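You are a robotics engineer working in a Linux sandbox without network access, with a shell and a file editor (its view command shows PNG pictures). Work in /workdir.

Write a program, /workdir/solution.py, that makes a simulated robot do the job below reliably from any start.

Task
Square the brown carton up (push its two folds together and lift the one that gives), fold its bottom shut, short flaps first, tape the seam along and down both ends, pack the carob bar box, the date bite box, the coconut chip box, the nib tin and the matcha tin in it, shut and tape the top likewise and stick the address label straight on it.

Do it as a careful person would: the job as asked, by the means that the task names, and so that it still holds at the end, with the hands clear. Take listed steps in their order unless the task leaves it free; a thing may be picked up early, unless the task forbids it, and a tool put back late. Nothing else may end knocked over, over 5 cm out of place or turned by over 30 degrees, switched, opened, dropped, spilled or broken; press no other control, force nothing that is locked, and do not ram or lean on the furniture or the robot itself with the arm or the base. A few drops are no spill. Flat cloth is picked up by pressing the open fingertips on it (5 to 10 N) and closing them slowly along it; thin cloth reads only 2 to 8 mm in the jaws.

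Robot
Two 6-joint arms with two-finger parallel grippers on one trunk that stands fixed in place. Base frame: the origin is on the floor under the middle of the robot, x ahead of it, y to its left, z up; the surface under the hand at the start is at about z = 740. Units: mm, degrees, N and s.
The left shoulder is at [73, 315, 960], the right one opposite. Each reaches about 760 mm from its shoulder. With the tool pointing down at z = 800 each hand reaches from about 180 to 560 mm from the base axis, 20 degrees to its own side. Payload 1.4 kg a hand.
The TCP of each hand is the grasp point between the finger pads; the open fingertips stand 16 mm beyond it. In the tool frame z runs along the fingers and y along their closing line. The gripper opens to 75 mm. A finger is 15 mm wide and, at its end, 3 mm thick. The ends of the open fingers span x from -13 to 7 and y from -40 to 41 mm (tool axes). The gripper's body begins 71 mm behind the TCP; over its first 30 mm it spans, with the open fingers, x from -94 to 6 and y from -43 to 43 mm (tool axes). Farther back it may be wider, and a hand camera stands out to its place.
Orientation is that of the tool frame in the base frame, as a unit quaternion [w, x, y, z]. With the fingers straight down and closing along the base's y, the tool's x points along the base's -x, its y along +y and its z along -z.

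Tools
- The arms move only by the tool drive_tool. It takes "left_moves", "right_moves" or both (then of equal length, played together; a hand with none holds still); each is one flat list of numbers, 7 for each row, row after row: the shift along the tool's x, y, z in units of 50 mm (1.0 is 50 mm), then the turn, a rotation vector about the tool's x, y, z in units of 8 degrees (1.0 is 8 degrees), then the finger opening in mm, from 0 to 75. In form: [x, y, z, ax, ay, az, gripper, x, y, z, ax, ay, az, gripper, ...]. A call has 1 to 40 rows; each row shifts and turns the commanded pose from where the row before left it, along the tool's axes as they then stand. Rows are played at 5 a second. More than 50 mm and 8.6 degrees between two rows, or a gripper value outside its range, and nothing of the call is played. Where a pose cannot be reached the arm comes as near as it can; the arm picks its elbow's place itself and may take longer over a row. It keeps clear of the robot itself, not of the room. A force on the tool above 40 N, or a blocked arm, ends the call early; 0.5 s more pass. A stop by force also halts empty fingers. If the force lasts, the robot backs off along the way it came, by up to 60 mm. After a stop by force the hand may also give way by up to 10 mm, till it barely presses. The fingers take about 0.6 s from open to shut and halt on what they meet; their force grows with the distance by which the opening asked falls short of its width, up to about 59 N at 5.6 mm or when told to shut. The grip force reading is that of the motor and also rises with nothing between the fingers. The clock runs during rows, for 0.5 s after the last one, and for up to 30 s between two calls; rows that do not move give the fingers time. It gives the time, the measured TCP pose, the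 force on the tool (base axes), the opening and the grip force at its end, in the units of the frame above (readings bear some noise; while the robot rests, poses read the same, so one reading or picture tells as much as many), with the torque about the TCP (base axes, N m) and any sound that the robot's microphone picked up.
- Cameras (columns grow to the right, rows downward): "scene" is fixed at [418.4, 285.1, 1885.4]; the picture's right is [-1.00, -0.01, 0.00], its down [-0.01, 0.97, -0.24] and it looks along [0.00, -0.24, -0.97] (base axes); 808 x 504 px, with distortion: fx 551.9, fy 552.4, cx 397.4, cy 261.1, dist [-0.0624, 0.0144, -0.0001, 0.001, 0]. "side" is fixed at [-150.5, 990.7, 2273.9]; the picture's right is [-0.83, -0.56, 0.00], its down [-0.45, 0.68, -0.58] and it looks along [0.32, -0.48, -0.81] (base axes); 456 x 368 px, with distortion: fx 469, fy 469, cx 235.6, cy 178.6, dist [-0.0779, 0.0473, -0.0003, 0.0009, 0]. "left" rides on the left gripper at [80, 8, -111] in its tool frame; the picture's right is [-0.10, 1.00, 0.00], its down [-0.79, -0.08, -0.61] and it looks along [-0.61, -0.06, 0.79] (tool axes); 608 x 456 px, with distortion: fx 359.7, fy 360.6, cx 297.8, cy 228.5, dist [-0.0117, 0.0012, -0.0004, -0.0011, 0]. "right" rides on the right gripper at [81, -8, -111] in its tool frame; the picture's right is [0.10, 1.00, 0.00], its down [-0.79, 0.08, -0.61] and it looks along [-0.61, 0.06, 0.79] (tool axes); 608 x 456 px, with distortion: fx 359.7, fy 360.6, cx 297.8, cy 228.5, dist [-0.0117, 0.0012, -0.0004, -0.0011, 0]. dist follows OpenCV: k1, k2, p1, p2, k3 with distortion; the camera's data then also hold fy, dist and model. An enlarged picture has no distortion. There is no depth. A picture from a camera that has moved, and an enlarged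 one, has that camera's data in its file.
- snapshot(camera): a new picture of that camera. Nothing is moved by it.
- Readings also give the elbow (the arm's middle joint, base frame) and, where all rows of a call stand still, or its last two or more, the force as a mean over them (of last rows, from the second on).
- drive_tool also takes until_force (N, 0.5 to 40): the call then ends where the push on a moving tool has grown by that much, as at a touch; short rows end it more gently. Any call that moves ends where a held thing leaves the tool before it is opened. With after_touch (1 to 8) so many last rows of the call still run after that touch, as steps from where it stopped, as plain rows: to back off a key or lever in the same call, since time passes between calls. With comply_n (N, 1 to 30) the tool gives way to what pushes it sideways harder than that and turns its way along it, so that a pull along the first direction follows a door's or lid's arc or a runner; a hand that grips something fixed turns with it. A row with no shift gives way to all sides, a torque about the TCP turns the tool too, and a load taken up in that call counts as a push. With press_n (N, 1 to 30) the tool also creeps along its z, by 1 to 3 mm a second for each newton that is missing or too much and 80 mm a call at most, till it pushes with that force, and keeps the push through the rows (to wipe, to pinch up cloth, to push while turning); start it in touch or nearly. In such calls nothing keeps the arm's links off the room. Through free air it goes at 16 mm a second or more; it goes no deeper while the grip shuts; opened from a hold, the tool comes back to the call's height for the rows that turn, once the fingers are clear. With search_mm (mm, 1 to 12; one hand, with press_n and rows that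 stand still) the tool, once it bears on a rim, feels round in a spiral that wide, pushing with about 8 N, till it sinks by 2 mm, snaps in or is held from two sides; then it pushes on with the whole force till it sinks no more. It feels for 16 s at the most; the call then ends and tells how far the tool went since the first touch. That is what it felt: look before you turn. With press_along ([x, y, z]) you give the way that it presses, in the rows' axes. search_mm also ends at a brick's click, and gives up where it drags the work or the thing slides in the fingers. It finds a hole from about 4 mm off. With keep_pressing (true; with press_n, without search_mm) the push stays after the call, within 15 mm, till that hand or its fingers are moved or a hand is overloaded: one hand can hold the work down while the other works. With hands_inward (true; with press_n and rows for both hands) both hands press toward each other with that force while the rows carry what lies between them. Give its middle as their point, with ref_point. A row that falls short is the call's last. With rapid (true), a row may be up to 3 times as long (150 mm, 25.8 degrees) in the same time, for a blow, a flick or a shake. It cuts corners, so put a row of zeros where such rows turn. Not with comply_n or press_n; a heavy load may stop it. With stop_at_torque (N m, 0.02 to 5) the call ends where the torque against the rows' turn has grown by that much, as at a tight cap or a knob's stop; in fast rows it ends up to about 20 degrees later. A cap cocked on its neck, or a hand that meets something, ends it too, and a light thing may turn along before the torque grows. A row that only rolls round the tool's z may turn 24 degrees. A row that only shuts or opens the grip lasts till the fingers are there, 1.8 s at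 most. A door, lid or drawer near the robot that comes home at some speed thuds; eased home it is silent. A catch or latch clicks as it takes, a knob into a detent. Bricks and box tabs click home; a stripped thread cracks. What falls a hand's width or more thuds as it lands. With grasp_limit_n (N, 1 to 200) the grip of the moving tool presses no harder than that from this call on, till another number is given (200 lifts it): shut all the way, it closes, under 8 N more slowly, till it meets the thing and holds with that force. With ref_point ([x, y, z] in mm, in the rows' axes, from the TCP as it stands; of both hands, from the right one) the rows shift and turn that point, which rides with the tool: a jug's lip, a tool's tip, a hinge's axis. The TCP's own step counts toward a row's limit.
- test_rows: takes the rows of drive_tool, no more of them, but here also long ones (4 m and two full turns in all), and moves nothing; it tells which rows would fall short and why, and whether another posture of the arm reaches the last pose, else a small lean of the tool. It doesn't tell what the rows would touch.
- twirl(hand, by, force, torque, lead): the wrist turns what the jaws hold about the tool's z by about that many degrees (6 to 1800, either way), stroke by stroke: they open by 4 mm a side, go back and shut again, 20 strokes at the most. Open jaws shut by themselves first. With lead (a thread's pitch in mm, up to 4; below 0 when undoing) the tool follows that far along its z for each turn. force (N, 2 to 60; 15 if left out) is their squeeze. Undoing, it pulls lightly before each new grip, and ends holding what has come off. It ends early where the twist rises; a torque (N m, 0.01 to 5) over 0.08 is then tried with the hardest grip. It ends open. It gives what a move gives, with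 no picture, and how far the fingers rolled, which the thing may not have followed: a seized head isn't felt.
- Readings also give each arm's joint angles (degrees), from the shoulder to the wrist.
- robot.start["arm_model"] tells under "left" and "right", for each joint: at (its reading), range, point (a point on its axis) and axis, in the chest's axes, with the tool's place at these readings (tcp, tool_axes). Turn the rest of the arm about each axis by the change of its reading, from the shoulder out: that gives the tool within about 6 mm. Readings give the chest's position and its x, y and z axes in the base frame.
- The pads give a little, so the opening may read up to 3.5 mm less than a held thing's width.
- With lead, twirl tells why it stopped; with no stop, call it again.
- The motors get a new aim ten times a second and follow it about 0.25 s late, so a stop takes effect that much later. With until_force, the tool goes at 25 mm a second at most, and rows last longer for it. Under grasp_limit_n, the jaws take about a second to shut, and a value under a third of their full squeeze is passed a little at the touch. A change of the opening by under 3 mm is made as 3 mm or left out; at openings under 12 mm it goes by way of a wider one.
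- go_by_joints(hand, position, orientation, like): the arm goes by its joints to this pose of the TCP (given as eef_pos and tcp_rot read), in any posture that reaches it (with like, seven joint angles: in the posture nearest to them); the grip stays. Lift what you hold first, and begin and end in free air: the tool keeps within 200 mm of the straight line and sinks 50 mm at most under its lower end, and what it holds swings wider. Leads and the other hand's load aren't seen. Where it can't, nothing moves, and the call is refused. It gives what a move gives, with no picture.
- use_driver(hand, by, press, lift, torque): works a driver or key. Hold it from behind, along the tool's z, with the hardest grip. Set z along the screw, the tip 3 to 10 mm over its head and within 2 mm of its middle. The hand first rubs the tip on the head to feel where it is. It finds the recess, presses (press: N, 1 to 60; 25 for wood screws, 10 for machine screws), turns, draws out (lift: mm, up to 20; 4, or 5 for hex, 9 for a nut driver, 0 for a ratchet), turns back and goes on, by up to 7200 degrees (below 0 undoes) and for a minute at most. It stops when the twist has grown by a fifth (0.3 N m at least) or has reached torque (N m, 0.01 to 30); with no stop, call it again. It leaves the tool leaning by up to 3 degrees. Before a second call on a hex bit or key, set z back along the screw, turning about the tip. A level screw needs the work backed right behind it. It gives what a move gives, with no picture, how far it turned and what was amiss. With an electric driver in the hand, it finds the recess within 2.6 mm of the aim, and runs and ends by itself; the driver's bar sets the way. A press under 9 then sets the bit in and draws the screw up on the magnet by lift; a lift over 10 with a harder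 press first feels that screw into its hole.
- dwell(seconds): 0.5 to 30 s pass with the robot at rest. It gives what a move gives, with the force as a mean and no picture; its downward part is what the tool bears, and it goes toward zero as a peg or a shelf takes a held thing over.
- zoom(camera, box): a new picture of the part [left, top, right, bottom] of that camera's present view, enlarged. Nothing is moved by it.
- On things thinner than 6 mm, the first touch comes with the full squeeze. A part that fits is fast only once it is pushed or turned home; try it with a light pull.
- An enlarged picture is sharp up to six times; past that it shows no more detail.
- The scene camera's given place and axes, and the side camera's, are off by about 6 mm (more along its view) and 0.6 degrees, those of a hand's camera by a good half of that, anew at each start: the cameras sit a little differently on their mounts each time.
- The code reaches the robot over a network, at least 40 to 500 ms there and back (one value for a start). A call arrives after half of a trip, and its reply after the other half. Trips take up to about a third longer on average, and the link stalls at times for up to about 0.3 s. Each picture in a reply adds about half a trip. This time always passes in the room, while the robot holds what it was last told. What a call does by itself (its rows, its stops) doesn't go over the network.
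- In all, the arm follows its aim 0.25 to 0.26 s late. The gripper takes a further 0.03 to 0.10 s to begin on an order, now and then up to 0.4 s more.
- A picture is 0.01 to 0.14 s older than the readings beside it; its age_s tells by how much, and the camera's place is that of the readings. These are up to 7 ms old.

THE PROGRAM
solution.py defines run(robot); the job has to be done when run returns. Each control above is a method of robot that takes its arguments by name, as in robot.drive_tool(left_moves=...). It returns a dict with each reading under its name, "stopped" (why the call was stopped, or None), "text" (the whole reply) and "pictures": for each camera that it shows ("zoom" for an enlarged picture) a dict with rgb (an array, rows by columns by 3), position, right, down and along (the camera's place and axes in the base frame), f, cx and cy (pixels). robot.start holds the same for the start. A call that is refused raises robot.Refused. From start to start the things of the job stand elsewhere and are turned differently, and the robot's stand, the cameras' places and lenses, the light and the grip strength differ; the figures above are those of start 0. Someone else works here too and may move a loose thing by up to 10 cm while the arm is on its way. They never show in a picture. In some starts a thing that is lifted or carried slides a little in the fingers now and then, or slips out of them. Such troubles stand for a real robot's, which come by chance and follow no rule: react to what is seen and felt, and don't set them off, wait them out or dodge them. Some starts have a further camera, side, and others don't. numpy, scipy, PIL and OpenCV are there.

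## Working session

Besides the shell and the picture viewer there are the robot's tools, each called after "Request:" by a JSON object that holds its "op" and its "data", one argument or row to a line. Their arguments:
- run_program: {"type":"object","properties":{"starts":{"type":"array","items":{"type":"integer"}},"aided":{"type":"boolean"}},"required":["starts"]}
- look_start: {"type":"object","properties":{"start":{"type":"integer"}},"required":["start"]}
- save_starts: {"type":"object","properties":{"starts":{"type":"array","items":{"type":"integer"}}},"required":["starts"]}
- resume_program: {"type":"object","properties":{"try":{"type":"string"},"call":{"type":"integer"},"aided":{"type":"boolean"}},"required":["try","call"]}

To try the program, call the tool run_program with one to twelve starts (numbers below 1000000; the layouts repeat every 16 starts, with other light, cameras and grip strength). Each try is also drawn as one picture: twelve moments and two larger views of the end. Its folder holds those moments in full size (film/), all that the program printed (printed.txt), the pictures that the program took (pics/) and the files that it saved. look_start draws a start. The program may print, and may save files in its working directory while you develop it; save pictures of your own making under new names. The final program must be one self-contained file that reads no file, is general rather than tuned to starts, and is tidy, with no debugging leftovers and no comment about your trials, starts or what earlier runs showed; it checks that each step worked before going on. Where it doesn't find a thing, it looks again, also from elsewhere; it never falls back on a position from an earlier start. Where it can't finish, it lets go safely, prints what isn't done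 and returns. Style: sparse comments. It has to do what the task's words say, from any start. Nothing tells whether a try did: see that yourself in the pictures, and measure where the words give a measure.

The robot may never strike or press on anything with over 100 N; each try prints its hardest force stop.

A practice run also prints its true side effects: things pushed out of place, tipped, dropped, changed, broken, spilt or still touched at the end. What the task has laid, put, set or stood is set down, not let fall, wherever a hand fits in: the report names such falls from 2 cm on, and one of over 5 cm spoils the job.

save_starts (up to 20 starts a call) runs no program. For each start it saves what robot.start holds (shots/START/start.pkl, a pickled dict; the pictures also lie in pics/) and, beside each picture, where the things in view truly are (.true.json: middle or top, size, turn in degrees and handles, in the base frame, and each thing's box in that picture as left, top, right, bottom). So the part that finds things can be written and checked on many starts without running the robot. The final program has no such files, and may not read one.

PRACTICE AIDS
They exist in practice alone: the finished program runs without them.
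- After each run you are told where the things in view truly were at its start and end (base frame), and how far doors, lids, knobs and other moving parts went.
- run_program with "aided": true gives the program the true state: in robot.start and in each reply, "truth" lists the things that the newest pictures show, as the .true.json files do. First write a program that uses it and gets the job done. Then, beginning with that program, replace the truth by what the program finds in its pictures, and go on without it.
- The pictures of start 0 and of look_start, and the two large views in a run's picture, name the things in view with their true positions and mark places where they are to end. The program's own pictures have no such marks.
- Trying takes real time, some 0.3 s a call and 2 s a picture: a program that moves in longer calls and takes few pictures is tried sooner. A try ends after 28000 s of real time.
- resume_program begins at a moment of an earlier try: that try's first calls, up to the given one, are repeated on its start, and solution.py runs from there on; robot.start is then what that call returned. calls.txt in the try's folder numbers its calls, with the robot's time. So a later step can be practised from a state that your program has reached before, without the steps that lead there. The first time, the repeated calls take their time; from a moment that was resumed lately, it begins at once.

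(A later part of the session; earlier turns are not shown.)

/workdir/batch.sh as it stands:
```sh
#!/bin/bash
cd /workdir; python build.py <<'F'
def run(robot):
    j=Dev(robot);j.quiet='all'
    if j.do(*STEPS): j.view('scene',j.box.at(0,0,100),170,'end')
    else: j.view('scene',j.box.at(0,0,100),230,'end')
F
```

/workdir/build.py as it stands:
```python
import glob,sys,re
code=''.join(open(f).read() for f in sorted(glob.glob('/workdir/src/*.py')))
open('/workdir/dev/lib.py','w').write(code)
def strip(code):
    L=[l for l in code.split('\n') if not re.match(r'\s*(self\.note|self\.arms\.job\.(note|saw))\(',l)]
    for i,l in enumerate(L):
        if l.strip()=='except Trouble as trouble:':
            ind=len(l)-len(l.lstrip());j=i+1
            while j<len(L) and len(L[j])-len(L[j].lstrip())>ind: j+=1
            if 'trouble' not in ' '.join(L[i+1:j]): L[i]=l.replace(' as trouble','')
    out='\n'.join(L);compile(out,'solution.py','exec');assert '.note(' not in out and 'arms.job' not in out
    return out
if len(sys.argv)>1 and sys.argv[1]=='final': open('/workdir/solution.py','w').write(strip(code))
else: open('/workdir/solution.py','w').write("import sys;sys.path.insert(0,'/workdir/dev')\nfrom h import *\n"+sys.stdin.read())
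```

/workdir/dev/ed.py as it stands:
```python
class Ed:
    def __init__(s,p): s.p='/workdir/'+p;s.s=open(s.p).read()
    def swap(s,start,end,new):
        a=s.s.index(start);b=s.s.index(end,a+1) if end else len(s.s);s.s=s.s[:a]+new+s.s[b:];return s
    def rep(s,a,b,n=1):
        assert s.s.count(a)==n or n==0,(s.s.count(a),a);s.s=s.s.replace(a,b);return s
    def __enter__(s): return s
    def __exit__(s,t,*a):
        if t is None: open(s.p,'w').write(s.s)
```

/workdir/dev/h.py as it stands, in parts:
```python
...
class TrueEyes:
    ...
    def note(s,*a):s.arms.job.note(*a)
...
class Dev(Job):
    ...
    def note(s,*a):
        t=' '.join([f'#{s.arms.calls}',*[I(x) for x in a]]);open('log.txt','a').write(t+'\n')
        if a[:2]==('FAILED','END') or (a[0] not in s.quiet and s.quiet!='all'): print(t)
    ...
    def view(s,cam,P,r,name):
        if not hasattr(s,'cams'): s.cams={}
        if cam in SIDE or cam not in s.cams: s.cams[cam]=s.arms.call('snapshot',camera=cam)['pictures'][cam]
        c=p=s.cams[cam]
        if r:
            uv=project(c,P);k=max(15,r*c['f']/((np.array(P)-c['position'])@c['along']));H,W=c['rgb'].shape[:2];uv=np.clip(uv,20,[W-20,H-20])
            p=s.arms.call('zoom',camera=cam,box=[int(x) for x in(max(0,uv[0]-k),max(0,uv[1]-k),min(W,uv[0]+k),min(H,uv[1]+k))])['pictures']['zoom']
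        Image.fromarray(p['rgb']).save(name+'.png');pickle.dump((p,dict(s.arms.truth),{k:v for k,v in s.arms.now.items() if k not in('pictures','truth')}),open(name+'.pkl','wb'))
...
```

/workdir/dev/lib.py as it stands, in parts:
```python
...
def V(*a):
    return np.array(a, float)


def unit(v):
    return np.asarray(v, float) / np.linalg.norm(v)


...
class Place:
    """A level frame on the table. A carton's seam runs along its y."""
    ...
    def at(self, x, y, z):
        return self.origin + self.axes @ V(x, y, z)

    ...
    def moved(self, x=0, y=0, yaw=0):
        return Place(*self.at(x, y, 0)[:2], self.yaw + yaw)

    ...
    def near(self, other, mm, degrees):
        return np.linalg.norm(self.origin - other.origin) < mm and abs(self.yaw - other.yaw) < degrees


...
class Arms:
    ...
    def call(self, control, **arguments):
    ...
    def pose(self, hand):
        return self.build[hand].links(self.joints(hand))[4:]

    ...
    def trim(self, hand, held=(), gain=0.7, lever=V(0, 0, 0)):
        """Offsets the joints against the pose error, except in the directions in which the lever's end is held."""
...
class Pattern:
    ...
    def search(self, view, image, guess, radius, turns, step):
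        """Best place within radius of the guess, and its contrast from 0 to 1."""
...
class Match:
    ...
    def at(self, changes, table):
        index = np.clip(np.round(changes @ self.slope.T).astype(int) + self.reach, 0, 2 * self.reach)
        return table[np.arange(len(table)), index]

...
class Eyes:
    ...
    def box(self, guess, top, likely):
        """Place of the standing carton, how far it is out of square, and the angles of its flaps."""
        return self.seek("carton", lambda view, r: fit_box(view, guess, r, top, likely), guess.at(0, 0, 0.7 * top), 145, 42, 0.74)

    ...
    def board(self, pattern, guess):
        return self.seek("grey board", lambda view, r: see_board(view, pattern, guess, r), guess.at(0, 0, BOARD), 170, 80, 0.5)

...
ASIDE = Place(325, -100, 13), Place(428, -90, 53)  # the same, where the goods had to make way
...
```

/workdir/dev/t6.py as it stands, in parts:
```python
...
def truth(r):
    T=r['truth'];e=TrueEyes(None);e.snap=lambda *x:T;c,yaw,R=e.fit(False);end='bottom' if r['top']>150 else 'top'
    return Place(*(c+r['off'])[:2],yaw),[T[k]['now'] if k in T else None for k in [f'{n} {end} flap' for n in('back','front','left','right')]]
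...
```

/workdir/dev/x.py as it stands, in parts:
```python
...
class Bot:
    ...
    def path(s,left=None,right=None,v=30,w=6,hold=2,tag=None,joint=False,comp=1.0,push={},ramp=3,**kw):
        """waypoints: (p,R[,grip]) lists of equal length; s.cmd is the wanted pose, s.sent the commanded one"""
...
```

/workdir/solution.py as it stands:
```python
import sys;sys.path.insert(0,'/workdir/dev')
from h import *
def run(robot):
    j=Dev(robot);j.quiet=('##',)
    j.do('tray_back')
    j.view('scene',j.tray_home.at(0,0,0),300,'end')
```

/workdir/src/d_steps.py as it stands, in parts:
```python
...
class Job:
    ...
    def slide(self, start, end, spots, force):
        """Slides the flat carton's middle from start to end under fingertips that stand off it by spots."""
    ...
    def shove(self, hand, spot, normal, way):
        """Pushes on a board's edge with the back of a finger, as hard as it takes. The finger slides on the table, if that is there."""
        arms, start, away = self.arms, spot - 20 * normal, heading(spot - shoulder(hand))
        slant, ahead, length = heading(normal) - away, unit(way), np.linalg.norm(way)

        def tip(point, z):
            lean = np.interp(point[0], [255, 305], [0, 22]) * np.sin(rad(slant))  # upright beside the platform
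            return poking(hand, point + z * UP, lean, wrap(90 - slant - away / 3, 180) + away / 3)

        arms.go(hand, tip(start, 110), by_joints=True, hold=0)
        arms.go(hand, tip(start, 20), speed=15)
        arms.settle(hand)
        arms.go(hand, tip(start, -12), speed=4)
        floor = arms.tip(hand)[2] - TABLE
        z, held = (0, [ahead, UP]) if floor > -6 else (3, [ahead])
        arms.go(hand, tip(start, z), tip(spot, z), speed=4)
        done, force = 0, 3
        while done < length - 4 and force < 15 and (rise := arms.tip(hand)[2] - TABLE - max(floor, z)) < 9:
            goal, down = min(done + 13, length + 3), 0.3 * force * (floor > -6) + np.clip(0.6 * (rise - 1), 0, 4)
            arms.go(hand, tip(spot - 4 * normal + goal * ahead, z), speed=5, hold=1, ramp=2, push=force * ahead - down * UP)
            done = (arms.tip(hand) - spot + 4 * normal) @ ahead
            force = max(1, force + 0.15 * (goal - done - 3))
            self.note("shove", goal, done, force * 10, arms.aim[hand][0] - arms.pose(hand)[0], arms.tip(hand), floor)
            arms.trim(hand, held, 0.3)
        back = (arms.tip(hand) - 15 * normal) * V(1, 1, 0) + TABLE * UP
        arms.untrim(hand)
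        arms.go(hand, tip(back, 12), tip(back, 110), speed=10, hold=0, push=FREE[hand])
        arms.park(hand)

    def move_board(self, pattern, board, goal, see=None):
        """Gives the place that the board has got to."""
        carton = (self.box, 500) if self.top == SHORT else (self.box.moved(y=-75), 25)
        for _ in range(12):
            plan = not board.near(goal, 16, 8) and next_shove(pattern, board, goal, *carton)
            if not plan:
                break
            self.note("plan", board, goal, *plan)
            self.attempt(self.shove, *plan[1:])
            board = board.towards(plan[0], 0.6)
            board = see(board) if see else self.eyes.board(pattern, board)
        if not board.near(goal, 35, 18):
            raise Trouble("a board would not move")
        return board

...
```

Request:
{"op": "resume_program", "data": {
  "try": "148_start14",
  "call": 874,
  "aided": true
}}

```text
start 14: the program ran to its end; ended at 2202 s after 206 calls; force stops 0; side effects: none; picture: runs/153_start14/film.png
truly, at the start (base frame, mm): brown carton middle [274.0, -226.0, 742.0], turned -114.0 degrees; carob bar box middle [350.0, 38.0, 764.0], turned -134.0 degrees; brown carton inside top [233.0, -208.0, 818.0], turned -114.0 degrees; date bite box middle [408.0, -18.0, 766.0], turned -134.0 degrees; coconut chip box middle [461.0, -70.0, 766.0], turned -134.0 degrees; nib tin middle [544.0, -88.0, 767.0], turned -134.0 degrees; matcha tin middle [482.0, -153.0, 767.0], turned -134.0 degrees; address label middle [230.0, -723.0, 815.0], turned -146.0 degrees; brown carton back top flap middle [294.0, -399.0, 751.0], turned to 0.0 degrees (shut 90.0, open 0.0); brown carton back wall middle [213.0, -363.0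, 751.0], turned to 178.0 degrees (shut 90.0, open 0.0); brown carton back bottom flap middle [132.0, -326.0, 751.0], turned to 0.0 degrees (shut 90.0, open 0.0); brown carton front top flap middle [355.0, -262.0, 742.0], turned to 0.0 degrees (shut 90.0, open 0.0); brown carton left top flap middle [366.0, -228.0, 748.0], turned to 0.0 degrees (shut 90.0, open 0.0); brown carton left wall middle [288.0, -194.0, 748.0], turned to 2.0 degrees (shut 90.0, open 0.0); brown carton front bottom flap middle [193.0, -190.0, 742.0], turned to 0.0 degrees (shut 90.0, open 0.0); brown carton left bottom flap middle [211.0, -159.0, 748.0], turned to 0.0 degrees (shut 90.0, open 0.0)
truly, at the end (base frame, mm): brown carton middle [291.0, -319.0, 792.0], turned 147.0 degrees; address label middle [311.0, -281.0, 845.0], turned -122.0 degrees; brown carton front top flap middle [311.0, -287.0, 843.0], turned to 90.2 degrees (shut 90.0, open 0.0); brown carton right top flap middle [270.0, -215.0, 839.0], turned to 89.9 degrees (shut 90.0, open 0.0); brown carton left top flap middle [394.0, -294.0, 839.0], turned to 89.9 degrees (shut 90.0, open 0.0); brown carton back top flap middle [352.0, -222.0, 843.0], turned to 90.2 degrees (shut 90.0, open 0.0); brown carton right wall middle [238.0, -194.0, 792.0], turned to 89.6 degrees (shut 90.0, open 0.0); red tape gun middle [-33.0, -584.0, 777.0], turned -17.0 degrees; brown carton left wall middle [426.0, -315.0, 792.0], turned to 89.6 degrees (shut 90.0, open 0.0); tape gun board middle [-26.0, -586.0, 744.0], turned -117.0 degrees; carton leaflet middle [476.0, -540.0, 873.0], turned -141.0 degrees; brown carton back wall middle [373.0, -190.0, 792.0], turned to 90.4 degrees (shut 90.0, open 0.0); label feeder middle [244.0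, -744.0, 777.0], turned -146.0 degrees
truly, parts that move: brown carton back top flap turns from 90 (shut) to 0 (open) degrees: 0 at the start, 0 to 90.2 on the way, 90.2 at the end; brown carton back wall turns from 90 (shut) to 0 (open) degrees: 178 at the start, 90.4 to 178 on the way, 90.4 at the end; brown carton back bottom flap turns from 90 (shut) to 0 (open) degrees: 0 at the start, 0 to 0 on the way, 0 at the end; brown carton front top flap turns from 90 (shut) to 0 (open) degrees: 0 at the start, 0 to 90.2 on the way, 90.2 at the end; brown carton left top flap turns from 90 (shut) to 0 (open) degrees: 0 at the start, 0 to 89.9 on the way, 89.9 at the end; brown carton left wall turns from 90 (shut) to 0 (open) degrees: 2 at the start, 2 to 89.6 on the way, 89.6 at the end; brown carton front bottom flap turns from 90 (shut) to 0 (open) degrees: 0 at the start, 0 to 0 on the way, 0 at the end; brown carton left bottom flap turns from 90 (shut) to 0 (open) degrees: 0 at the start, 0 to 0 on the way, 0 at the end
ard scene 430,-26,-46 0.96 err -5,-2,0
#993 plan 430,-26,-46 419,-38,-44 421,-38,-45 left 477,61,740 -1,-1,0 -11,-10,0
#999 shove 13 -7 55 -14,-13,-1 485,68,744 -10
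#1000 shove 6 -7 70 -9,-8,1 485,68,742 -10
#1001 shove 6 -6 84 -9,-7,0 485,67,742 -10
#1002 shove 7 -5 98 -10,-7,1 485,67,742 -10
#1003 shove 8 -4 111 -9,-7,1 484,66,742 -10
#1004 shove 9 -3 125 -9,-7,0 483,65,743 -10
#1005 shove 10 -2 139 -10,-7,0 483,65,743 -10
#1006 shove 11 -2 152 -10,-7,0 482,64,743 -10
#1010 saw grey board scene 429,-25,-46 0.96 err -5,-1,0
#1010 plan 429,-25,-46 419,-38,-44 421,-37,-45 left 477,62,740 -1,-1,0 -11,-10,0
#1016 shove 13 -6 54 -11,-14,2 483,71,740 -17
#1017 shove 7 -6 68 -7,-10,4 482,71,739 -17
#1018 shove 7 -5 82 -7,-10,4 482,70,739 -17
#1019 shove 8 -4 97 -7,-10,3 482,70,740 -17
#1020 shove 9 -3 110 -7,-9,3 481,69,740 -17
#1021 shove 10 -3 124 -7,-10,3 481,68,740 -17
#1022 shove 10 -2 138 -8,-9,3 481,67,740 -17
#1023 shove 11 -1 152 -7,-9,3 480,67,740 -17
#1027 saw grey board scene 430,-26,-46 0.96 err -4,-2,0
#1027 plan 430,-26,-46 419,-38,-44 421,-38,-45 left 478,61,740 -1,-1,0 -11,-10,0
#1033 shove 13 -6 54 -13,-13,1 485,68,742 -13
#1034 shove 7 -6 69 -9,-9,2 485,68,741 -13
#1035 shove 7 -5 82 -8,-8,2 484,68,741 -13
#1036 shove 8 -4 97 -9,-8,2 484,67,741 -13
#1037 shove 9 -3 110 -9,-8,2 484,66,741 -13
#1038 shove 10 -3 124 -9,-7,1 484,65,742 -13
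#1039 shove 10 -2 138 -10,-7,1 484,64,742 -13
#1040 shove 11 -1 152 -9,-8,1 483,64,742 -13
#1044 saw grey board scene 430,-26,-46 0.96 err -4,-1,0
#1044 plan 430,-26,-46 419,-38,-44 421,-38,-45 left 477,62,740 -1,-1,0 -11,-10,0
#1050 shove 13 -6 54 -14,-13,0 485,68,743 -10
#1051 shove 7 -6 69 -9,-8,1 485,68,742 -10
#1052 shove 7 -6 83 -9,-8,1 485,68,742 -10
#1053 shove 7 -5 98 -9,-8,1 485,67,742 -10
#1054 shove 8 -4 111 -9,-7,1 484,66,742 -10
#1055 shove 9 -3 124 -9,-7,1 483,65,742 -10
#1056 shove 10 -2 138 -10,-7,1 483,65,742 -10
#1057 shove 11 -1 152 -10,-7,1 482,64,742 -10
#1061 saw grey board scene 430,-26,-46 0.96 err -5,-1,0
#1061 plan 430,-26,-46 419,-38,-44 421,-37,-45 left 477,61,740 -1,-1,0 -11,-10,0
#1067 shove 13 -6 54 -13,-13,1 484,69,742 -12
#1068 shove 7 -6 69 -8,-9,2 484,69,741 -12
#1069 shove 7 -5 83 -8,-9,2 484,68,741 -12
#1070 shove 8 -5 97 -8,-8,2 483,68,741 -12
#1071 shove 8 -4 111 -9,-8,1 483,67,742 -12
#1072 shove 9 -2 124 -8,-8,1 482,66,742 -12
#1073 shove 11 -2 138 -9,-8,1 482,65,742 -12
#1074 shove 11 -1 152 -9,-8,1 482,65,742 -12
#1078 saw grey board scene 429,-26,-46 0.96 err -5,-1,0
```

```bash
cd /workdir && grep -v '##' runs/153_start14/log.txt | head -64 | cut -c1-130
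```

```text
#874 plan 372,117,-13 419,-38,-44 357,50,-39 left 451,197,740 0,-1,0 21,-103,0
#880 shove 13 14 24 -7,0,-5 463,188,748 -10
#881 shove 27 24 24 -5,-4,2 463,178,741 -10
#882 shove 37 36 21 -6,-2,-1 466,167,744 -10
#883 shove 49 48 18 -7,-2,-3 469,155,746 -10
#884 shove 61 57 20 -4,-5,0 469,146,743 -10
#885 shove 70 67 20 -3,-3,-2 469,136,745 -10
#886 shove 80 76 21 -1,-4,-1 469,127,744 -10
#887 shove 89 88 19 -1,-2,-1 471,115,744 -10
#888 shove 101 97 20 1,-3,-1 471,106,744 -10
#889 shove 108 107 16 -1,-1,-2 475,96,745 -10
#893 saw grey board scene 357,57,-33 0.94 err -4,-1,1
#893 plan 357,57,-33 419,-38,-44 413,-27,-40 right 273,203,740 1,-1,0 74,-74,0
#899 shove 13 11 28 0,-3,-1 279,199,744 -12
#900 shove 24 20 31 0,-6,-2 286,194,745 -12
#901 shove 33 29 32 1,-4,-1 291,186,744 -12
#902 shove 42 40 30 1,-1,-2 298,177,745 -12
#903 shove 53 49 32 3,-3,-3 304,171,746 -12
#904 shove 62 59 31 2,-1,-1 311,163,744 -12
#905 shove 72 70 29 1,-3,-1 320,156,744 -12
#906 shove 83 80 30 1,-4,-1 328,150,744 -12
#907 shove 93 91 28 0,-3,0 335,142,743 -12
#908 shove 104 101 28 1,-3,1 342,134,743 -12
#912 saw grey board scene 416,-8,-43 0.94 err -3,-2,1
#912 plan 416,-8,-43 419,-38,-44 427,-34,-45 right 359,151,740 1,-1,0 17,-25,0
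#918 shove 13 -3 50 10,-12,3 353,155,740 -11
#919 shove 10 -3 65 9,-9,3 352,155,740 -11
#920 shove 10 -3 79 9,-9,3 353,154,740 -11
#921 shove 10 -2 93 9,-9,3 353,154,739 -11
#922 shove 11 -1 107 8,-8,3 354,153,739 -11
#923 shove 12 0 120 8,-8,3 354,152,740 -11
#924 shove 13 1 134 8,-9,3 355,152,740 -11
#925 shove 14 1 148 9,-8,3 355,151,739 -11
#926 shove 14 2 162 9,-8,4 355,150,739 -11
#930 saw grey board scene 416,-9,-44 0.94 err -3,-3,0
#930 plan 416,-9,-44 419,-38,-44 427,-35,-46 right 359,150,740 1,-1,0 17,-25,0
#936 shove 13 12 27 -3,-3,0 366,145,743 -13
#937 shove 25 22 27 -1,-4,-2 372,137,745 -13
#938 shove 33 30 28 -1,-5,-2 376,130,745 -13
#942 saw grey board scene 430,-26,-47 0.96 err -4,-1,-1
#942 plan 430,-26,-47 419,-38,-44 422,-37,-45 left 479,62,740 -1,-1,0 -11,-10,0
#948 shove 13 -5 53 -12,-13,0 485,68,743 -12
#949 shove 8 -5 68 -8,-9,1 485,68,742 -12
#950 shove 8 -5 82 -8,-9,1 485,68,742 -12
#951 shove 8 -4 96 -8,-8,1 484,67,742 -12
#952 shove 9 -3 110 -9,-8,1 484,66,742 -12
#953 shove 10 -2 123 -9,-8,0 484,65,743 -12
#954 shove 11 -1 137 -9,-8,0 483,65,743 -12
#955 shove 12 -1 151 -9,-8,0 483,64,743 -12
#959 saw grey board scene 429,-25,-46 0.96 err -5,-1,0
#959 plan 429,-25,-46 419,-38,-44 420,-37,-45 left 477,62,740 -1,-1,0 -11,-10,0
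#965 shove 13 -6 54 -13,-14,0 484,69,743 -13
#966 shove 7 -6 69 -8,-10,1 484,70,742 -13
#967 shove 7 -5 83 -8,-9,1 483,69,742 -13
#968 shove 8 -4 96 -8,-8,1 483,68,742 -13
#969 shove 9 -4 110 -9,-8,1 483,67,742 -13
#970 shove 9 -3 124 -9,-8,1 483,66,742 -13
#971 shove 10 -2 138 -9,-8,0 482,66,742 -13
#972 shove 11 -1 152 -9,-8,0 482,65,743 -13
#976 saw grey board scene 430,-26,-46 0.96 err -4,-2,0
#976 plan 430,-26,-46 419,-38,-44 421,-38,-45 left 477,61,740 -1,-1,0 -11,-10,0
#982 shove 13 -7 55 -14,-13,-1 485,68,743 -12
#983 shove 6 -6 70 -9,-8,1 485,68,742 -12
#984 shove 7 -6 84 -9,-8,1 485,68,742 -12
```

```bash
cd /workdir && python - <<'E'
import sys;sys.path.insert(0,'dev')
from ed import Ed
with Ed('src/d_steps.py') as e:
    e.rep("""        for _ in range(12):
            plan = not board.near(goal, 16, 8) and next_shove""","""        for i in range(10):
            plan = not board.near(goal, min(16 + 5 * i, 35), 10) and next_shove""")
    e.rep("if not board.near(goal, 35, 18):","if not board.near(goal, 38, 18):")
    e.swap("        z, held = (0, [ahead, UP])","        back = (arms.tip(hand) - 15","""        on_table = floor > -6
        z, done, force = 0 if on_table else 4, 0, 3
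        arms.go(hand, tip(start, z), tip(spot, z), speed=4)
        while done < length - 4 and force < 15 and (rise := arms.tip(hand)[2] - TABLE - max(floor, z)) < 9:
            goal, down = min(done + 13, length + 3), 0.3 * force * on_table + np.clip(0.6 * (rise - 1), 0, 4)
            arms.go(hand, tip(spot - 4 * normal + goal * ahead, z), speed=5, hold=1, ramp=2, push=force * ahead - down * UP)
            done = (arms.tip(hand) - spot + 4 * normal) @ ahead
            force = max(1, force + 0.15 * (goal - done - 3))
            self.note("shove", goal, done, force * 10, arms.aim[hand][0] - arms.pose(hand)[0], arms.tip(hand), floor)
            arms.trim(hand, [ahead, UP] if on_table else [ahead], 0.3)
            if not on_table and done < 2:  # it may have caught on the table's edge
                z += 1
""")
E
./batch.sh
```

```text
(no output)
```

Request:
{"op": "run_program", "data": {
  "starts": [27,30,36,44],
  "aided": true
}}

```text
start 27: the program ran to its end; ended at 1126 s after 724 calls; force stops 0; side effects: goods board was pushed out of place; picture: runs/154_start27/film.png
truly, at the start (base frame, mm): brown carton middle [265.0, -236.0, 742.0], turned -156.0 degrees; carob bar box middle [357.0, 47.0, 764.0], turned -134.0 degrees; brown carton inside top [247.0, -195.0, 818.0], turned -156.0 degrees; date bite box middle [414.0, -9.0, 766.0], turned -134.0 degrees; coconut chip box middle [468.0, -62.0, 766.0], turned -134.0 degrees; nib tin middle [551.0, -80.0, 767.0], turned -134.0 degrees; matcha tin middle [488.0, -144.0, 767.0], turned -134.0 degrees; address label middle [206.0, -633.0, 815.0], turned -132.0 degrees; brown carton left top flap middle [331.0, -300.0, 748.0], turned to 0.0 degrees (shut 90.0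, open 0.0); brown carton front top flap middle [301.0, -317.0, 742.0], turned to 0.0 degrees (shut 90.0, open 0.0); brown carton back top flap middle [164.0, -378.0, 751.0], turned to 0.0 degrees (shut 90.0, open 0.0); brown carton left wall middle [297.0, -222.0, 748.0], turned to 2.0 degrees (shut 90.0, open 0.0); brown carton back wall middle [128.0, -297.0, 751.0], turned to 178.0 degrees (shut 90.0, open 0.0); carton leaflet middle [492.0, -499.0, 873.0], turned -137.0 degrees; brown carton left bottom flap middle [263.0, -144.0, 748.0], turned to 0.0 degrees (shut 90.0, open 0.0); brown carton front bottom flap middle [229.0, -155.0, 742.0], turned to 0.0 degrees (shut 90.0, open 0.0)
truly, at the end (base frame, mm): brown carton middle [270.0, -234.0, 742.0], turned -156.0 degrees; carob bar box middle [316.0, 159.0, 764.0], turned -93.0 degrees; brown carton inside top [252.0, -193.0, 818.0], turned -156.0 degrees; date bite box middle [396.0, 155.0, 766.0], turned -93.0 degrees; coconut chip box middle [471.0, 150.0, 766.0], turned -93.0 degrees; nib tin middle [545.0, 191.0, 767.0], turned -94.0 degrees; matcha tin middle [539.0, 102.0, 767.0], turned -93.0 degrees; address label middle [206.0, -633.0, 815.0], turned -132.0 degrees; brown carton back top flap middle [169.0, -375.0, 751.0], turned to 0.0 degrees (shut 90.0, open 0.0); brown carton back wall middle [133.0, -294.0, 751.0], turned to 178.0 degrees (shut 90.0, open 0.0); brown carton front top flap middle [306.0, -315.0, 742.0], turned to 0.0 degrees (shut 90.0, open 0.0); brown carton left top flap middle [337.0, -297.0, 748.0], turned to 0.0 degrees (shut 90.0, open 0.0); red tape gun middle [-7.0, -503.0, 777.0], turned -33.0 degrees; brown carton back bottom flap middle [97.0, -213.0, 751.0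], turned to 0.0 degrees (shut 90.0, open 0.0); brown carton left wall middle [302.0, -219.0, 748.0], turned to 2.0 degrees (shut 90.0, open 0.0); tape gun board middle [-2.0, -499.0, 744.0], turned -133.0 degrees
truly, parts that move: brown carton left top flap turns from 90 (shut) to 0 (open) degrees: 0 at the start, 0 to 0 on the way, 0 at the end; brown carton front top flap turns from 90 (shut) to 0 (open) degrees: 0 at the start, 0 to 0 on the way, 0 at the end; brown carton back top flap turns from 90 (shut) to 0 (open) degrees: 0 at the start, 0 to 0 on the way, 0 at the end; brown carton left wall turns from 90 (shut) to 0 (open) degrees: 2 at the start, 2 to 2 on the way, 2 at the end; brown carton back wall turns from 90 (shut) to 0 (open) degrees: 178 at the start, 178 to 178 on the way, 178 at the end; brown carton left bottom flap turns from 90 (shut) to 0 (open) degrees: 0 at the start, 0 to 0 on the way, 0 at the end; brown carton front bottom flap turns from 90 (shut) to 0 (open) degrees: 0 at the start, 0 to 0 on the way, 0 at the end; brown carton back bottom flap turns from 90 (shut) to 0 (open) degrees: 0 at the start, 0 to 0 on the way, 0 at the end
#722 FAILED END the flat carton would not slide into place ['square', 'lay_out']

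start 30: the program ran to its end; ended at 1962 s after 811 calls; force stops 0; side effects: goods board was pushed out of place; picture: runs/154_start30/film.png
truly, at the start (base frame, mm): brown carton middle [274.0, -226.0, 742.0], turned -114.0 degrees; carob bar box middle [350.0, 38.0, 764.0], turned -134.0 degrees; brown carton inside top [233.0, -208.0, 818.0], turned -114.0 degrees; date bite box middle [408.0, -18.0, 766.0], turned -134.0 degrees; coconut chip box middle [461.0, -70.0, 766.0], turned -134.0 degrees; nib tin middle [544.0, -88.0, 767.0], turned -134.0 degrees; matcha tin middle [482.0, -153.0, 767.0], turned -134.0 degrees; address label middle [230.0, -723.0, 815.0], turned -146.0 degrees; brown carton back wall middle [213.0, -363.0, 751.0], turned to 178.0 degrees (shut 90.0, open 0.0); brown carton back top flap middle [294.0, -399.0, 751.0], turned to 0.0 degrees (shut 90.0, open 0.0); brown carton left wall middle [288.0, -194.0, 748.0], turned to 2.0 degrees (shut 90.0, open 0.0); brown carton back bottom flap middle [132.0, -326.0, 751.0], turned to 0.0 degrees (shut 90.0, open 0.0); brown carton front top flap middle [355.0, -262.0, 742.0], turned to 0.0 degrees (shut 90.0, open 0.0); brown carton front bottom flap middle [193.0, -190.0, 742.0], turned to 0.0 degrees (shut 90.0, open 0.0); brown carton left top flap middle [366.0, -228.0, 748.0], turned to 0.0 degrees (shut 90.0, open 0.0); brown carton left bottom flap middle [211.0, -159.0, 748.0], turned to 0.0 degrees (shut 90.0, open 0.0)
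truly, at the end (base frame, mm): brown carton middle [363.0, -182.0, 792.0], turned 142.0 degrees; carob bar box middle [453.0, -105.0, 763.0], turned -36.0 degrees; brown carton inside top [410.0, -121.0, 748.0], turned 142.0 degrees; date bite box middle [409.0, -162.0, 764.0], turned -38.0 degrees; coconut chip box middle [394.0, -163.0, 800.0], turned -39.0 degrees; nib tin middle [474.0, -126.0, 799.0], turned -116.0 degrees; matcha tin middle [422.0, -88.0, 796.0], turned -108.0 degrees; address label middle [230.0, -723.0, 815.0], turned -146.0 degrees; carton leaflet middle [476.0, -540.0, 873.0], turned -141.0 degrees; brown carton front top flap middle [387.0, -151.0, 843.0], turned to 90.3 degrees (shut 90.0, open 0.0); brown carton left top flap middle [465.0, -165.0, 839.0], turned to 90.0 degrees (shut 90.0, open 0.0); brown carton right top flap middle [350.0, -73.0, 839.0], turned to 90.0 degrees (shut 90.0, open 0.0); brown carton left wall middle [496.0, -187.0, 792.0], turned to 87.5 degrees (shut 90.0, open 0.0); brown carton front bottom flap middle [387.0, -151.0, 742.0], turned to 90.0 degrees (shut 90.0, open 0.0); brown carton back top flap middle [429.0, -86.0, 843.0], turned to 90.3 degrees (shut 90.0, open 0.0); red tape gun middle [-28.0, -580.0, 777.0], turned -17.0 degrees
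truly, parts that move: brown carton back wall turns from 90 (shut) to 0 (open) degrees: 178 at the start, 45 to 178 on the way, 92.5 at the end; brown carton back top flap turns from 90 (shut) to 0 (open) degrees: 0 at the start, -2.5 to 90.3 on the way, 90.3 at the end; brown carton left wall turns from 90 (shut) to 0 (open) degrees: 2 at the start, 2 to 135 on the way, 87.5 at the end; brown carton back bottom flap turns from 90 (shut) to 0 (open) degrees: 0 at the start, -31.3 to 90.3 on the way, 90 at the end; brown carton front top flap turns from 90 (shut) to 0 (open) degrees: 0 at the start, -0.3 to 90.3 on the way, 90.3 at the end; brown carton front bottom flap turns from 90 (shut) to 0 (open) degrees: 0 at the start, -0.9 to 90.3 on the way, 90 at the end; brown carton left top flap turns from 90 (shut) to 0 (open) degrees: 0 at the start, -6.5 to 101.4 on the way, 90 at the end; brown carton left bottom flap turns from 90 (shut) to 0 (open) degrees: 0 at the start, 0 to 106.1 on the way, 89.7 at the end
#809 FAILED END the tape gun would not go back ['gun_back']

start 36: the program ran to its end; ended at 1586 s after 641 calls; force stops 0; side effects: none; picture: runs/154_start36/film.png
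truly, at the start (base frame, mm): brown carton middle [421.0, -58.0, 742.0], turned -78.0 degrees; carob bar box middle [328.0, 232.0, 764.0], turned -95.0 degrees; brown carton inside top [377.0, -67.0, 818.0], turned -78.0 degrees; date bite box middle [408.0, 225.0, 766.0], turned -95.0 degrees; coconut chip box middle [482.0, 218.0, 766.0], turned -95.0 degrees; nib tin middle [558.0, 256.0, 767.0], turned -95.0 degrees; matcha tin middle [550.0, 167.0, 767.0], turned -95.0 degrees; address label middle [706.0, -408.0, 815.0], turned -86.0 degrees; brown carton left bottom flap middle [330.0, -40.0, 748.0], turned to 0.0 degrees (shut 90.0, open 0.0); brown carton front bottom flap middle [334.0, -76.0, 742.0], turned to 0.0 degrees (shut 90.0, open 0.0); brown carton left wall middle [414.0, -23.0, 748.0], turned to 2.0 degrees (shut 90.0, open 0.0); brown carton back bottom flap middle [364.0, -222.0, 751.0], turned to 0.0 degrees (shut 90.0, open 0.0); brown carton back wall middle [451.0, -205.0, 751.0], turned to 178.0 degrees (shut 90.0, open 0.0); brown carton left top flap middle [497.0, -6.0, 748.0], turned to 0.0 degrees (shut 90.0, open 0.0); brown carton front top flap middle [508.0, -40.0, 742.0], turned to 0.0 degrees (shut 90.0, open 0.0); brown carton back top flap middle [538.0, -187.0, 751.0], turned to 0.0 degrees (shut 90.0, open 0.0)
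truly, at the end (base frame, mm): brown carton middle [395.0, -92.0, 792.0], turned 148.0 degrees; carob bar box middle [477.0, -13.0, 763.0], turned -31.0 degrees; brown carton inside top [435.0, -27.0, 748.0], turned 148.0 degrees; date bite box middle [439.0, -72.0, 764.0], turned -31.0 degrees; coconut chip box middle [437.0, -75.0, 801.0], turned -31.0 degrees; nib tin middle [505.0, -29.0, 799.0], turned -125.0 degrees; matcha tin middle [446.0, 11.0, 796.0], turned -115.0 degrees; address label middle [420.0, -55.0, 845.0], turned -121.0 degrees; red tape gun middle [465.0, -509.0, 777.0], turned -3.0 degrees; tape gun board middle [468.0, -499.0, 744.0], turned -101.0 degrees; brown carton front top flap middle [415.0, -59.0, 843.0], turned to 90.2 degrees (shut 90.0, open 0.0); snack board middle [438.0, 222.0, 744.0], turned -95.0 degrees
truly, parts that move: brown carton left bottom flap turns from 90 (shut) to 0 (open) degrees: 0 at the start, 0 to 105.2 on the way, 89.7 at the end; brown carton front bottom flap turns from 90 (shut) to 0 (open) degrees: 0 at the start, -12.8 to 90.3 on the way, 90 at the end; brown carton left wall turns from 90 (shut) to 0 (open) degrees: 2 at the start, 2 to 135 on the way, 89.7 at the end; brown carton back bottom flap turns from 90 (shut) to 0 (open) degrees: 0 at the start, -33 to 90.3 on the way, 90 at the end; brown carton back wall turns from 90 (shut) to 0 (open) degrees: 178 at the start, 45 to 178 on the way, 90.3 at the end; brown carton left top flap turns from 90 (shut) to 0 (open) degrees: 0 at the start, -5.8 to 102.2 on the way, 89.9 at the end; brown carton front top flap turns from 90 (shut) to 0 (open) degrees: 0 at the start, -14.1 to 90.3 on the way, 90.2 at the end; brown carton back top flap turns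 from 90 (shut) to 0 (open) degrees: 0 at the start, -1.3 to 90.3 on the way, 90.2 at the end

start 44: the program ran to its end; ended at 1465 s after 676 calls; force stops 1, the hardest at 40 N; side effects: none; picture: runs/154_start44/film.png
truly, at the start (base frame, mm): brown carton middle [361.0, -111.0, 742.0], turned -66.0 degrees; carob bar box middle [236.0, 232.0, 764.0], turned -89.0 degrees; brown carton inside top [320.0, -129.0, 818.0], turned -66.0 degrees; date bite box middle [316.0, 234.0, 766.0], turned -89.0 degrees; coconut chip box middle [390.0, 236.0, 766.0], turned -89.0 degrees; nib tin middle [461.0, 283.0, 767.0], turned -89.0 degrees; matcha tin middle [463.0, 193.0, 767.0], turned -89.0 degrees; address label middle [657.0, -430.0, 815.0], turned -75.0 degrees; brown carton left bottom flap middle [269.0, -113.0, 748.0], turned to 0.0 degrees (shut 90.0, open 0.0); snack board middle [345.0, 235.0, 744.0], turned -89.0 degrees; brown carton front bottom flap middle [279.0, -147.0, 742.0], turned to 0.0 degrees (shut 90.0, open 0.0); brown carton left wall middle [347.0, -79.0, 748.0], turned to 2.0 degrees (shut 90.0, open 0.0); brown carton back bottom flap middle [339.0, -284.0, 751.0], turned to 0.0 degrees (shut 90.0, open 0.0); brown carton left top flap middle [424.0, -45.0, 748.0], turned to 0.0 degrees (shut 90.0, open 0.0); brown carton back wall middle [421.0, -249.0, 751.0], turned to 178.0 degrees (shut 90.0, open 0.0); brown carton front top flap middle [442.0, -76.0, 742.0], turned to 0.0 degrees (shut 90.0, open 0.0)
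truly, at the end (base frame, mm): brown carton middle [366.0, -91.0, 792.0], turned 150.0 degrees; carob bar box middle [443.0, -6.0, 763.0], turned -30.0 degrees; brown carton inside top [405.0, -24.0, 748.0], turned 150.0 degrees; date bite box middle [403.0, -65.0, 764.0], turned -28.0 degrees; coconut chip box middle [394.0, -67.0, 800.0], turned -29.0 degrees; nib tin middle [480.0, -23.0, 800.0], turned -128.0 degrees; matcha tin middle [408.0, 5.0, 796.0], turned -102.0 degrees; address label middle [391.0, -50.0, 845.0], turned -120.0 degrees; snack board middle [346.0, 235.0, 744.0], turned -89.0 degrees; red tape gun middle [382.0, -513.0, 777.0], turned 9.0 degrees; tape gun board middle [389.0, -507.0, 744.0], turned -92.0 degrees; brown carton right top flap middle [339.0, 16.0, 839.0], turned to 89.9 degrees (shut 90.0, open 0.0); brown carton right wall middle [306.0, 34.0, 792.0], turned to 87.5 degrees (shut 90.0, open 0.0); brown carton back top flap middle [419.0, 12.0, 843.0], turned to 90.2 degrees (shut 90.0, open 0.0); brown carton back wall middle [438.0, 45.0, 792.0], turned to 92.5 degrees (shut 90.0, open 0.0); brown carton right bottom flap middle [339.0, 16.0, 745.0], turned to 89.7 degrees (shut 90.0, open 0.0)
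truly, parts that move: brown carton left bottom flap turns from 90 (shut) to 0 (open) degrees: 0 at the start, 0 to 101.4 on the way, 89.7 at the end; brown carton front bottom flap turns from 90 (shut) to 0 (open) degrees: 0 at the start, -14.7 to 90.3 on the way, 90 at the end; brown carton left wall turns from 90 (shut) to 0 (open) degrees: 2 at the start, 2 to 135 on the way, 87.5 at the end; brown carton back bottom flap turns from 90 (shut) to 0 (open) degrees: 0 at the start, -32.7 to 90.3 on the way, 90 at the end; brown carton left top flap turns from 90 (shut) to 0 (open) degrees: 0 at the start, -7.4 to 101.2 on the way, 89.9 at the end; brown carton back wall turns from 90 (shut) to 0 (open) degrees: 178 at the start, 45 to 178 on the way, 92.5 at the end; brown carton front top flap turns from 90 (shut) to 0 (open) degrees: 0 at the start, -0.3 to 90.3 on the way, 90.2 at the end; brown carton back top flap turns from 90 (shut) to 0 (open) degrees: 0 at the start, -3.7 to 90.3 on the way, 90.2 at the end
```

```bash
cd /workdir && grep -v 'shove ' runs/154_start27/log.txt | cut -c1-140 | sed -n 1,110p | grep -v "saw .* \(box\|tin\) "
```

```text
#4 saw flat carton scene 264,-232,-66 0.81 err 0,0,0
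#5 saw flat carton scene 264,-231,-66 0.79 err 0,0,0
#40 build left 10 0,0,0,-1,2,-1,-4,-2,1,0,0,0,5,-3,-1,0,0,0
#40 build left 10 0,0,1,-1,2,-1,-4,-2,1,0,-1,0,5,-3,-1,0,0,0
#63 build right 10 0,0,2,-7,-2,-2,-21,2,6,0,-1,0,2,3,-6,0,0,0
#63 build right 10 1,0,1,-7,-2,-2,-22,1,4,0,-1,0,2,3,-7,0,0,0
#65 saw flat carton scene 264,-231,-66 0.79 err 0,0,0
#76 corner 144 126
#76 plan 433,-27,-44 419,164,-12 401,56,-29 right 513,-159,740 -1,1,0 5,105,0
#106 plan 414,30,-36 419,164,-12 429,108,-16 left 430,-100,740 1,1,0 62,85,0
#135 plan 419,95,-15 419,164,-12 426,167,-8 left 424,-5,740 0,1,0 19,73,0
#164 saw flat carton scene 265,-231,-66 0.79 err 0,0,0
#171 slide lag -5,-5,11
#177 saw flat carton scene 332,-200,115 0.60 err 62,29,1
#199 build left 7 0,2,1,-1,3,0,-17,-7,1,0,-4,0,4,-1,0,0,0,0
#199 build left 7 0,2,0,0,3,0,-20,-8,-3,0,-5,0,4,-2,-3,0,0,0
#222 build right 0 0,0,0,0,0,0,0,0,0,0,0,0,0,0,0,0,0,0
#222 build right 0 0,0,0,0,0,0,0,0,0,0,0,0,0,0,0,0,0,0
#224 MISSED flat carton scene 332,-200,115 0.52 err 62,28,1
#225 saw flat carton scene 270,-229,-66 0.78 err 0,0,0
#248 build left 10 0,0,0,0,2,-1,-7,-3,-1,-1,-1,0,5,-3,-1,0,0,0
#248 build left 10 0,0,0,0,2,-1,-5,-2,-1,-1,-1,0,5,-3,0,0,0,0
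#271 build right 10 0,0,2,-7,-2,-3,-21,3,4,0,-1,0,0,4,-8,1,0,0
#271 build right 10 0,0,1,-7,-2,-3,-23,3,2,0,-1,0,0,4,-9,1,0,0
#273 saw flat carton scene 270,-229,-66 0.80 err 0,0,0
#275 MISSED tape gun scene -85,-190,-90 0.27 err -78,308,-57
#276 MISSED tape gun scene -85,-190,-90 0.27 err -78,308,-57
#277 MISSED tape gun side -350,-170,44 0.31 err -343,328,77
#281 saw tape gun hand 2,-504,-33 0.86 err 9,-6,0
#282 MISSED tape gun scene -24,-555,-35 0.26 err -17,-57,-2
#283 MISSED tape gun scene -8,-563,-33 0.26 err -1,-65,0
#284 MISSED tape gun side 15,-621,-61 0.16 err 22,-123,-28
#288 saw tape gun hand 3,-505,-33 0.81 err 10,-7,0
#289 saw address label scene 206,-625,-42 0.65 err 1,3,0
#290 saw address label scene 206,-624,-42 0.73 err 1,4,0
#290 places 325,-100,13 428,-90,53 264,418,1020 199,-380,1020
== survey done #290 t539
#290 slide 354,-136,-26
#291 ## right hand out of reach, approached as far as the arm can: row 13 (row 13: the arm would meet the robot's body; short by 4.0 mm and 
#294 ## right hand out of reach, approached as far as the arm can: row 1 (row 1: the arm would meet the robot's body; short by 5.0 mm and 0.
#297 ## right hand out of reach, approached as far as the arm can: row 1 (row 1: the arm would meet the robot's body; short by 12.0 mm and 1
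#300 ## right hand out of reach, approached as far as the arm can: row 1 (row 1: the arm would meet the robot's body; short by 12.0 mm and 1
#303 ## right hand out of reach, approached as far as the arm can: row 2 (row 2: the arm would meet the robot's body; short by 3.0 mm and 0.
#306 ## right hand out of reach, approached as far as the arm can: row 2 (row 2: the arm would meet the robot's body; short by 4.0 mm and 0.
#310 ## right hand out of reach, approached as far as the arm can: row 1 (row 1: the arm would meet the robot's body; short by 7.0 mm and 1.
#313 ## right hand out of reach, approached as far as the arm can: row 1 (row 1: the arm would meet the robot's body; short by 4.0 mm and 0.
#317 slide lag -5,-5,2 -3,-2,0
#319 ## right hand out of reach, approached as far as the arm can: row 1 (row 1: the arm would meet the robot's body; short by 8.0 mm and 1.
#326 saw flat carton scene 270,-229,-66 0.79 err 0,0,0
#326 slide 354,-136,-26
#327 ## right hand out of reach, approached as far as the arm can: row 13 (row 13: the arm would meet the robot's body; short by 4.0 mm and 
#330 ## right hand out of reach, approached as far as the arm can: row 1 (row 1: the arm would meet the robot's body; short by 5.0 mm and 0.
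#333 ## right hand out of reach, approached as far as the arm can: row 1 (row 1: the arm would meet the robot's body; short by 12.0 mm and 1
#336 ## right hand out of reach, approached as far as the arm can: row 1 (row 1: the arm would meet the robot's body; short by 14.0 mm and 1
#339 ## right hand out of reach, approached as far as the arm can: row 3 (row 3: the arm would meet the robot's body; short by 4.0 mm and 0.
#342 ## right hand out of reach, approached as far as the arm can: row 2 (row 2: the arm would meet the robot's body; short by 4.0 mm and 0.
#346 ## right hand out of reach, approached as far as the arm can: row 1 (row 1: the arm would meet the robot's body; short by 7.0 mm and 1.
#349 ## right hand out of reach, approached as far as the arm can: row 1 (row 1: the arm would meet the robot's body; short by 4.0 mm and 0.
#353 slide lag -4,-5,2 -2,-3,0
#355 ## right hand out of reach, approached as far as the arm can: row 1 (row 1: the arm would meet the robot's body; short by 7.0 mm and 1.
```

```bash
cd /workdir && grep 'gun\|FAILED\|==\|handle\|STOP' runs/154_start30/log.txt | cut -c1-140 | tail -48
```

```text
#211 MISSED tape gun scene -15,-646,52 0.51 err 23,-42,69
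#212 MISSED tape gun scene -15,-646,52 0.52 err 23,-42,69
#213 MISSED tape gun side 3,-588,-128 0.42 err 41,16,69
#217 saw tape gun hand -33,-607,-17 0.84 err 5,-3,0
#218 MISSED tape gun scene -30,-633,23 0.48 err 8,-29,40
#219 MISSED tape gun scene -31,-631,21 0.48 err 7,-27,38
#220 MISSED tape gun side -50,-617,-17 0.40 err -12,-13,0
#224 saw tape gun hand -33,-606,-17 0.86 err 5,-2,0
== survey done #238 t509
== square done #272 t605
== stand done #284 t638
== fold_flaps done #364 t842
#365 MISSED tape gun scene -30,-633,24 0.48 err 8,-29,41
#366 MISSED tape gun scene -31,-632,22 0.47 err 7,-28,39
#367 MISSED tape gun side -53,-618,-16 0.33 err -15,-14,1
#371 saw tape gun hand -33,-606,-17 0.86 err 5,-2,0
#377 handle 22
#446 MISSED tape gun scene -28,-627,25 0.53 err 9,-28,42
#447 MISSED tape gun scene -27,-627,25 0.52 err 10,-28,42
#448 MISSED tape gun side -48,-614,-11 0.39 err -11,-15,6
#452 saw tape gun hand -31,-600,-17 0.85 err 6,-1,0
== tape done #453 t1088
== turn_over done #475 t1139
== pack done #631 t1534
== fold_flaps done #710 t1721
#711 MISSED tape gun scene -29,-626,22 0.51 err 8,-27,39
#712 MISSED tape gun scene -29,-626,22 0.51 err 8,-27,39
#713 MISSED tape gun side -48,-615,-10 0.39 err -11,-16,7
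#717 saw tape gun hand -32,-600,-17 0.84 err 5,-1,0
#723 handle 22
#792 saw tape gun scene -28,-621,23 0.55 err 9,-28,40
== tape done #793 t1931
#794 saw tape gun scene -8,-635,62 0.59 err 29,-42,79
#794 FAILED grasp_gun the right hand cannot reach there
#798 saw tape gun scene -7,-635,62 0.59 err 30,-42,79
#798 FAILED grasp_gun the right hand cannot reach there
#802 saw tape gun scene -6,-636,64 0.59 err 31,-43,81
#802 FAILED grasp_gun the right hand cannot reach there
#806 saw tape gun scene -7,-635,62 0.59 err 30,-42,79
#806 FAILED grasp_gun the right hand cannot reach there
#809 FAILED END the tape gun would not go back ['gun_back']
```

View /workdir/runs/154_start27/end.png

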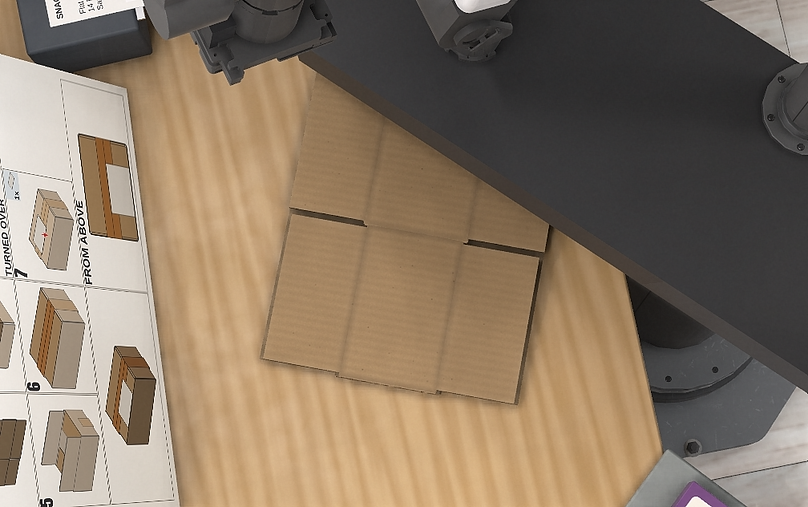

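```bash
cd /workdir && grep -v 'shove \|build\|##' runs/154_start30/log.txt | grep -v "saw .* \(box\|tin\) " | sed -n 1,22p | cut -c1-120; python - <<'E'
import glob,re,numpy as np
for f in sorted(glob.glob('/workdir/runs/1[2-5]*/log.txt')):
    L=open(f).read().split('\n');last=None;out=[];goal=None
    for l in L:
        m=re.search(r'saw flat carton \w+ (-?\d+),(-?\d+),(-?\d+)',l)
        if m:
            p=np.array(list(map(int,m.groups())))
            if goal is not None and last is not None:
                w=(goal-last)[:2];out.append('%d/%d'%((p-last)[:2]@w/max(1,np.linalg.norm(w)),np.linalg.norm(w)))
            last=p;goal=None
        m=re.search(r'\d slide (-?\d+),(-?\d+),(-?\d+)$',l)
        if m: goal=np.array(list(map(int,m.groups())))
    if out: print(f.split('/')[3],' '.join(out[:6]),end=' | ')
E
```

```text
#4 saw flat carton scene 266,-240,-23 0.81 err 0,0,1
#5 saw flat carton scene 265,-239,-24 0.78 err 0,0,0
#65 saw flat carton scene 265,-239,-24 0.78 err 0,0,1
#76 corner 144 87
#76 plan 418,-53,-44 374,109,-12 361,30,-35 right 513,-171,740 -1,1,0 -40,97,0
#106 plan 367,26,-38 374,109,-12 385,105,-18 left 379,-104,740 1,1,0 65,82,0
#136 saw flat carton scene 266,-239,-23 0.77 err 0,0,1
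#143 slide lag -3,-4,12
#149 saw flat carton scene 318,-178,-22 0.79 err -1,0,0
#156 slide lag -1,-6,4
#162 saw flat carton scene 379,-119,-14 0.78 err -1,-1,0
#209 saw flat carton scene 379,-119,-14 0.78 err -2,0,0
#211 MISSED tape gun scene -15,-646,52 0.51 err 23,-42,69
#212 MISSED tape gun scene -15,-646,52 0.52 err 23,-42,69
#213 MISSED tape gun side 3,-588,-128 0.42 err 41,16,69
#217 saw tape gun hand -33,-607,-17 0.84 err 5,-3,0
#218 MISSED tape gun scene -30,-633,23 0.48 err 8,-29,40
#219 MISSED tape gun scene -31,-631,21 0.48 err 7,-27,38
#220 MISSED tape gun side -50,-617,-17 0.40 err -12,-13,0
#224 saw tape gun hand -33,-606,-17 0.86 err 5,-2,0
#225 MISSED address label scene 243,-823,-14 0.49 err 22,-86,42
#226 MISSED address label scene 243,-823,-14 0.49 err 22,-86,42
123_start10 46/54 56/54 | 123_start5 25/28 | 123_start6 36/42 | 123_start7 24/35 | 123_start8 19/24 | 126_start0 82/94 | 126_start1 18/21 13/13 | 126_start12 25/23 | 126_start2 76/88 13/7 | 126_start3 76/87 | 128_start13 24/25 | 131_start15 24/18 44/42 7/14 6/2 | 132_start32 75/86 | 132_start33 15/21 8/5 | 132_start34 72/88 12/9 23/17 | 132_start37 19/22 28/32 | 132_start38 25/31 | 132_start39 35/42 | 132_start40 18/24 | 132_start42 48/56 | 132_start45 20/26 | 132_start47 27/29 11/37 71/72 | 146_start14 23/23 6/7 22/16 | 154_start27 0/125 0/125 0/125 0/125 0/125 0/125 | 154_start30 19/22 | 154_start44 18/15 | 
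```

```bash
cd /workdir && python build.py <<'E'
def run(robot):
    j=Dev(robot);a=j.arms
    j.box=Place(265,-231,-66);middle=j.box.moved(y=-75)
    end=Place(*ASIDE[0].at(0,-90,0)[:2],middle.yaw)
    old=a.move;k=[0]
    def move(*x,**y):
        old(*x,**y);k[0]+=1
        if 3<=k[0]<=7:
            j.view('side',V(320,-200,750),130,'t%d'%k[0]);a.call('snapshot',camera='scene')
            t=a.truth['brown carton'];print(k[0],I(a.tip('right')),I(a.now['right_wrist_force']),t['centre'],t['yaw'],t.get('tilt'))
    a.move=move
    j.do(lambda:j.slide(middle,end,{'right':125*unit(end.origin-middle.origin)},10))
E
```

```text
(no output)
```

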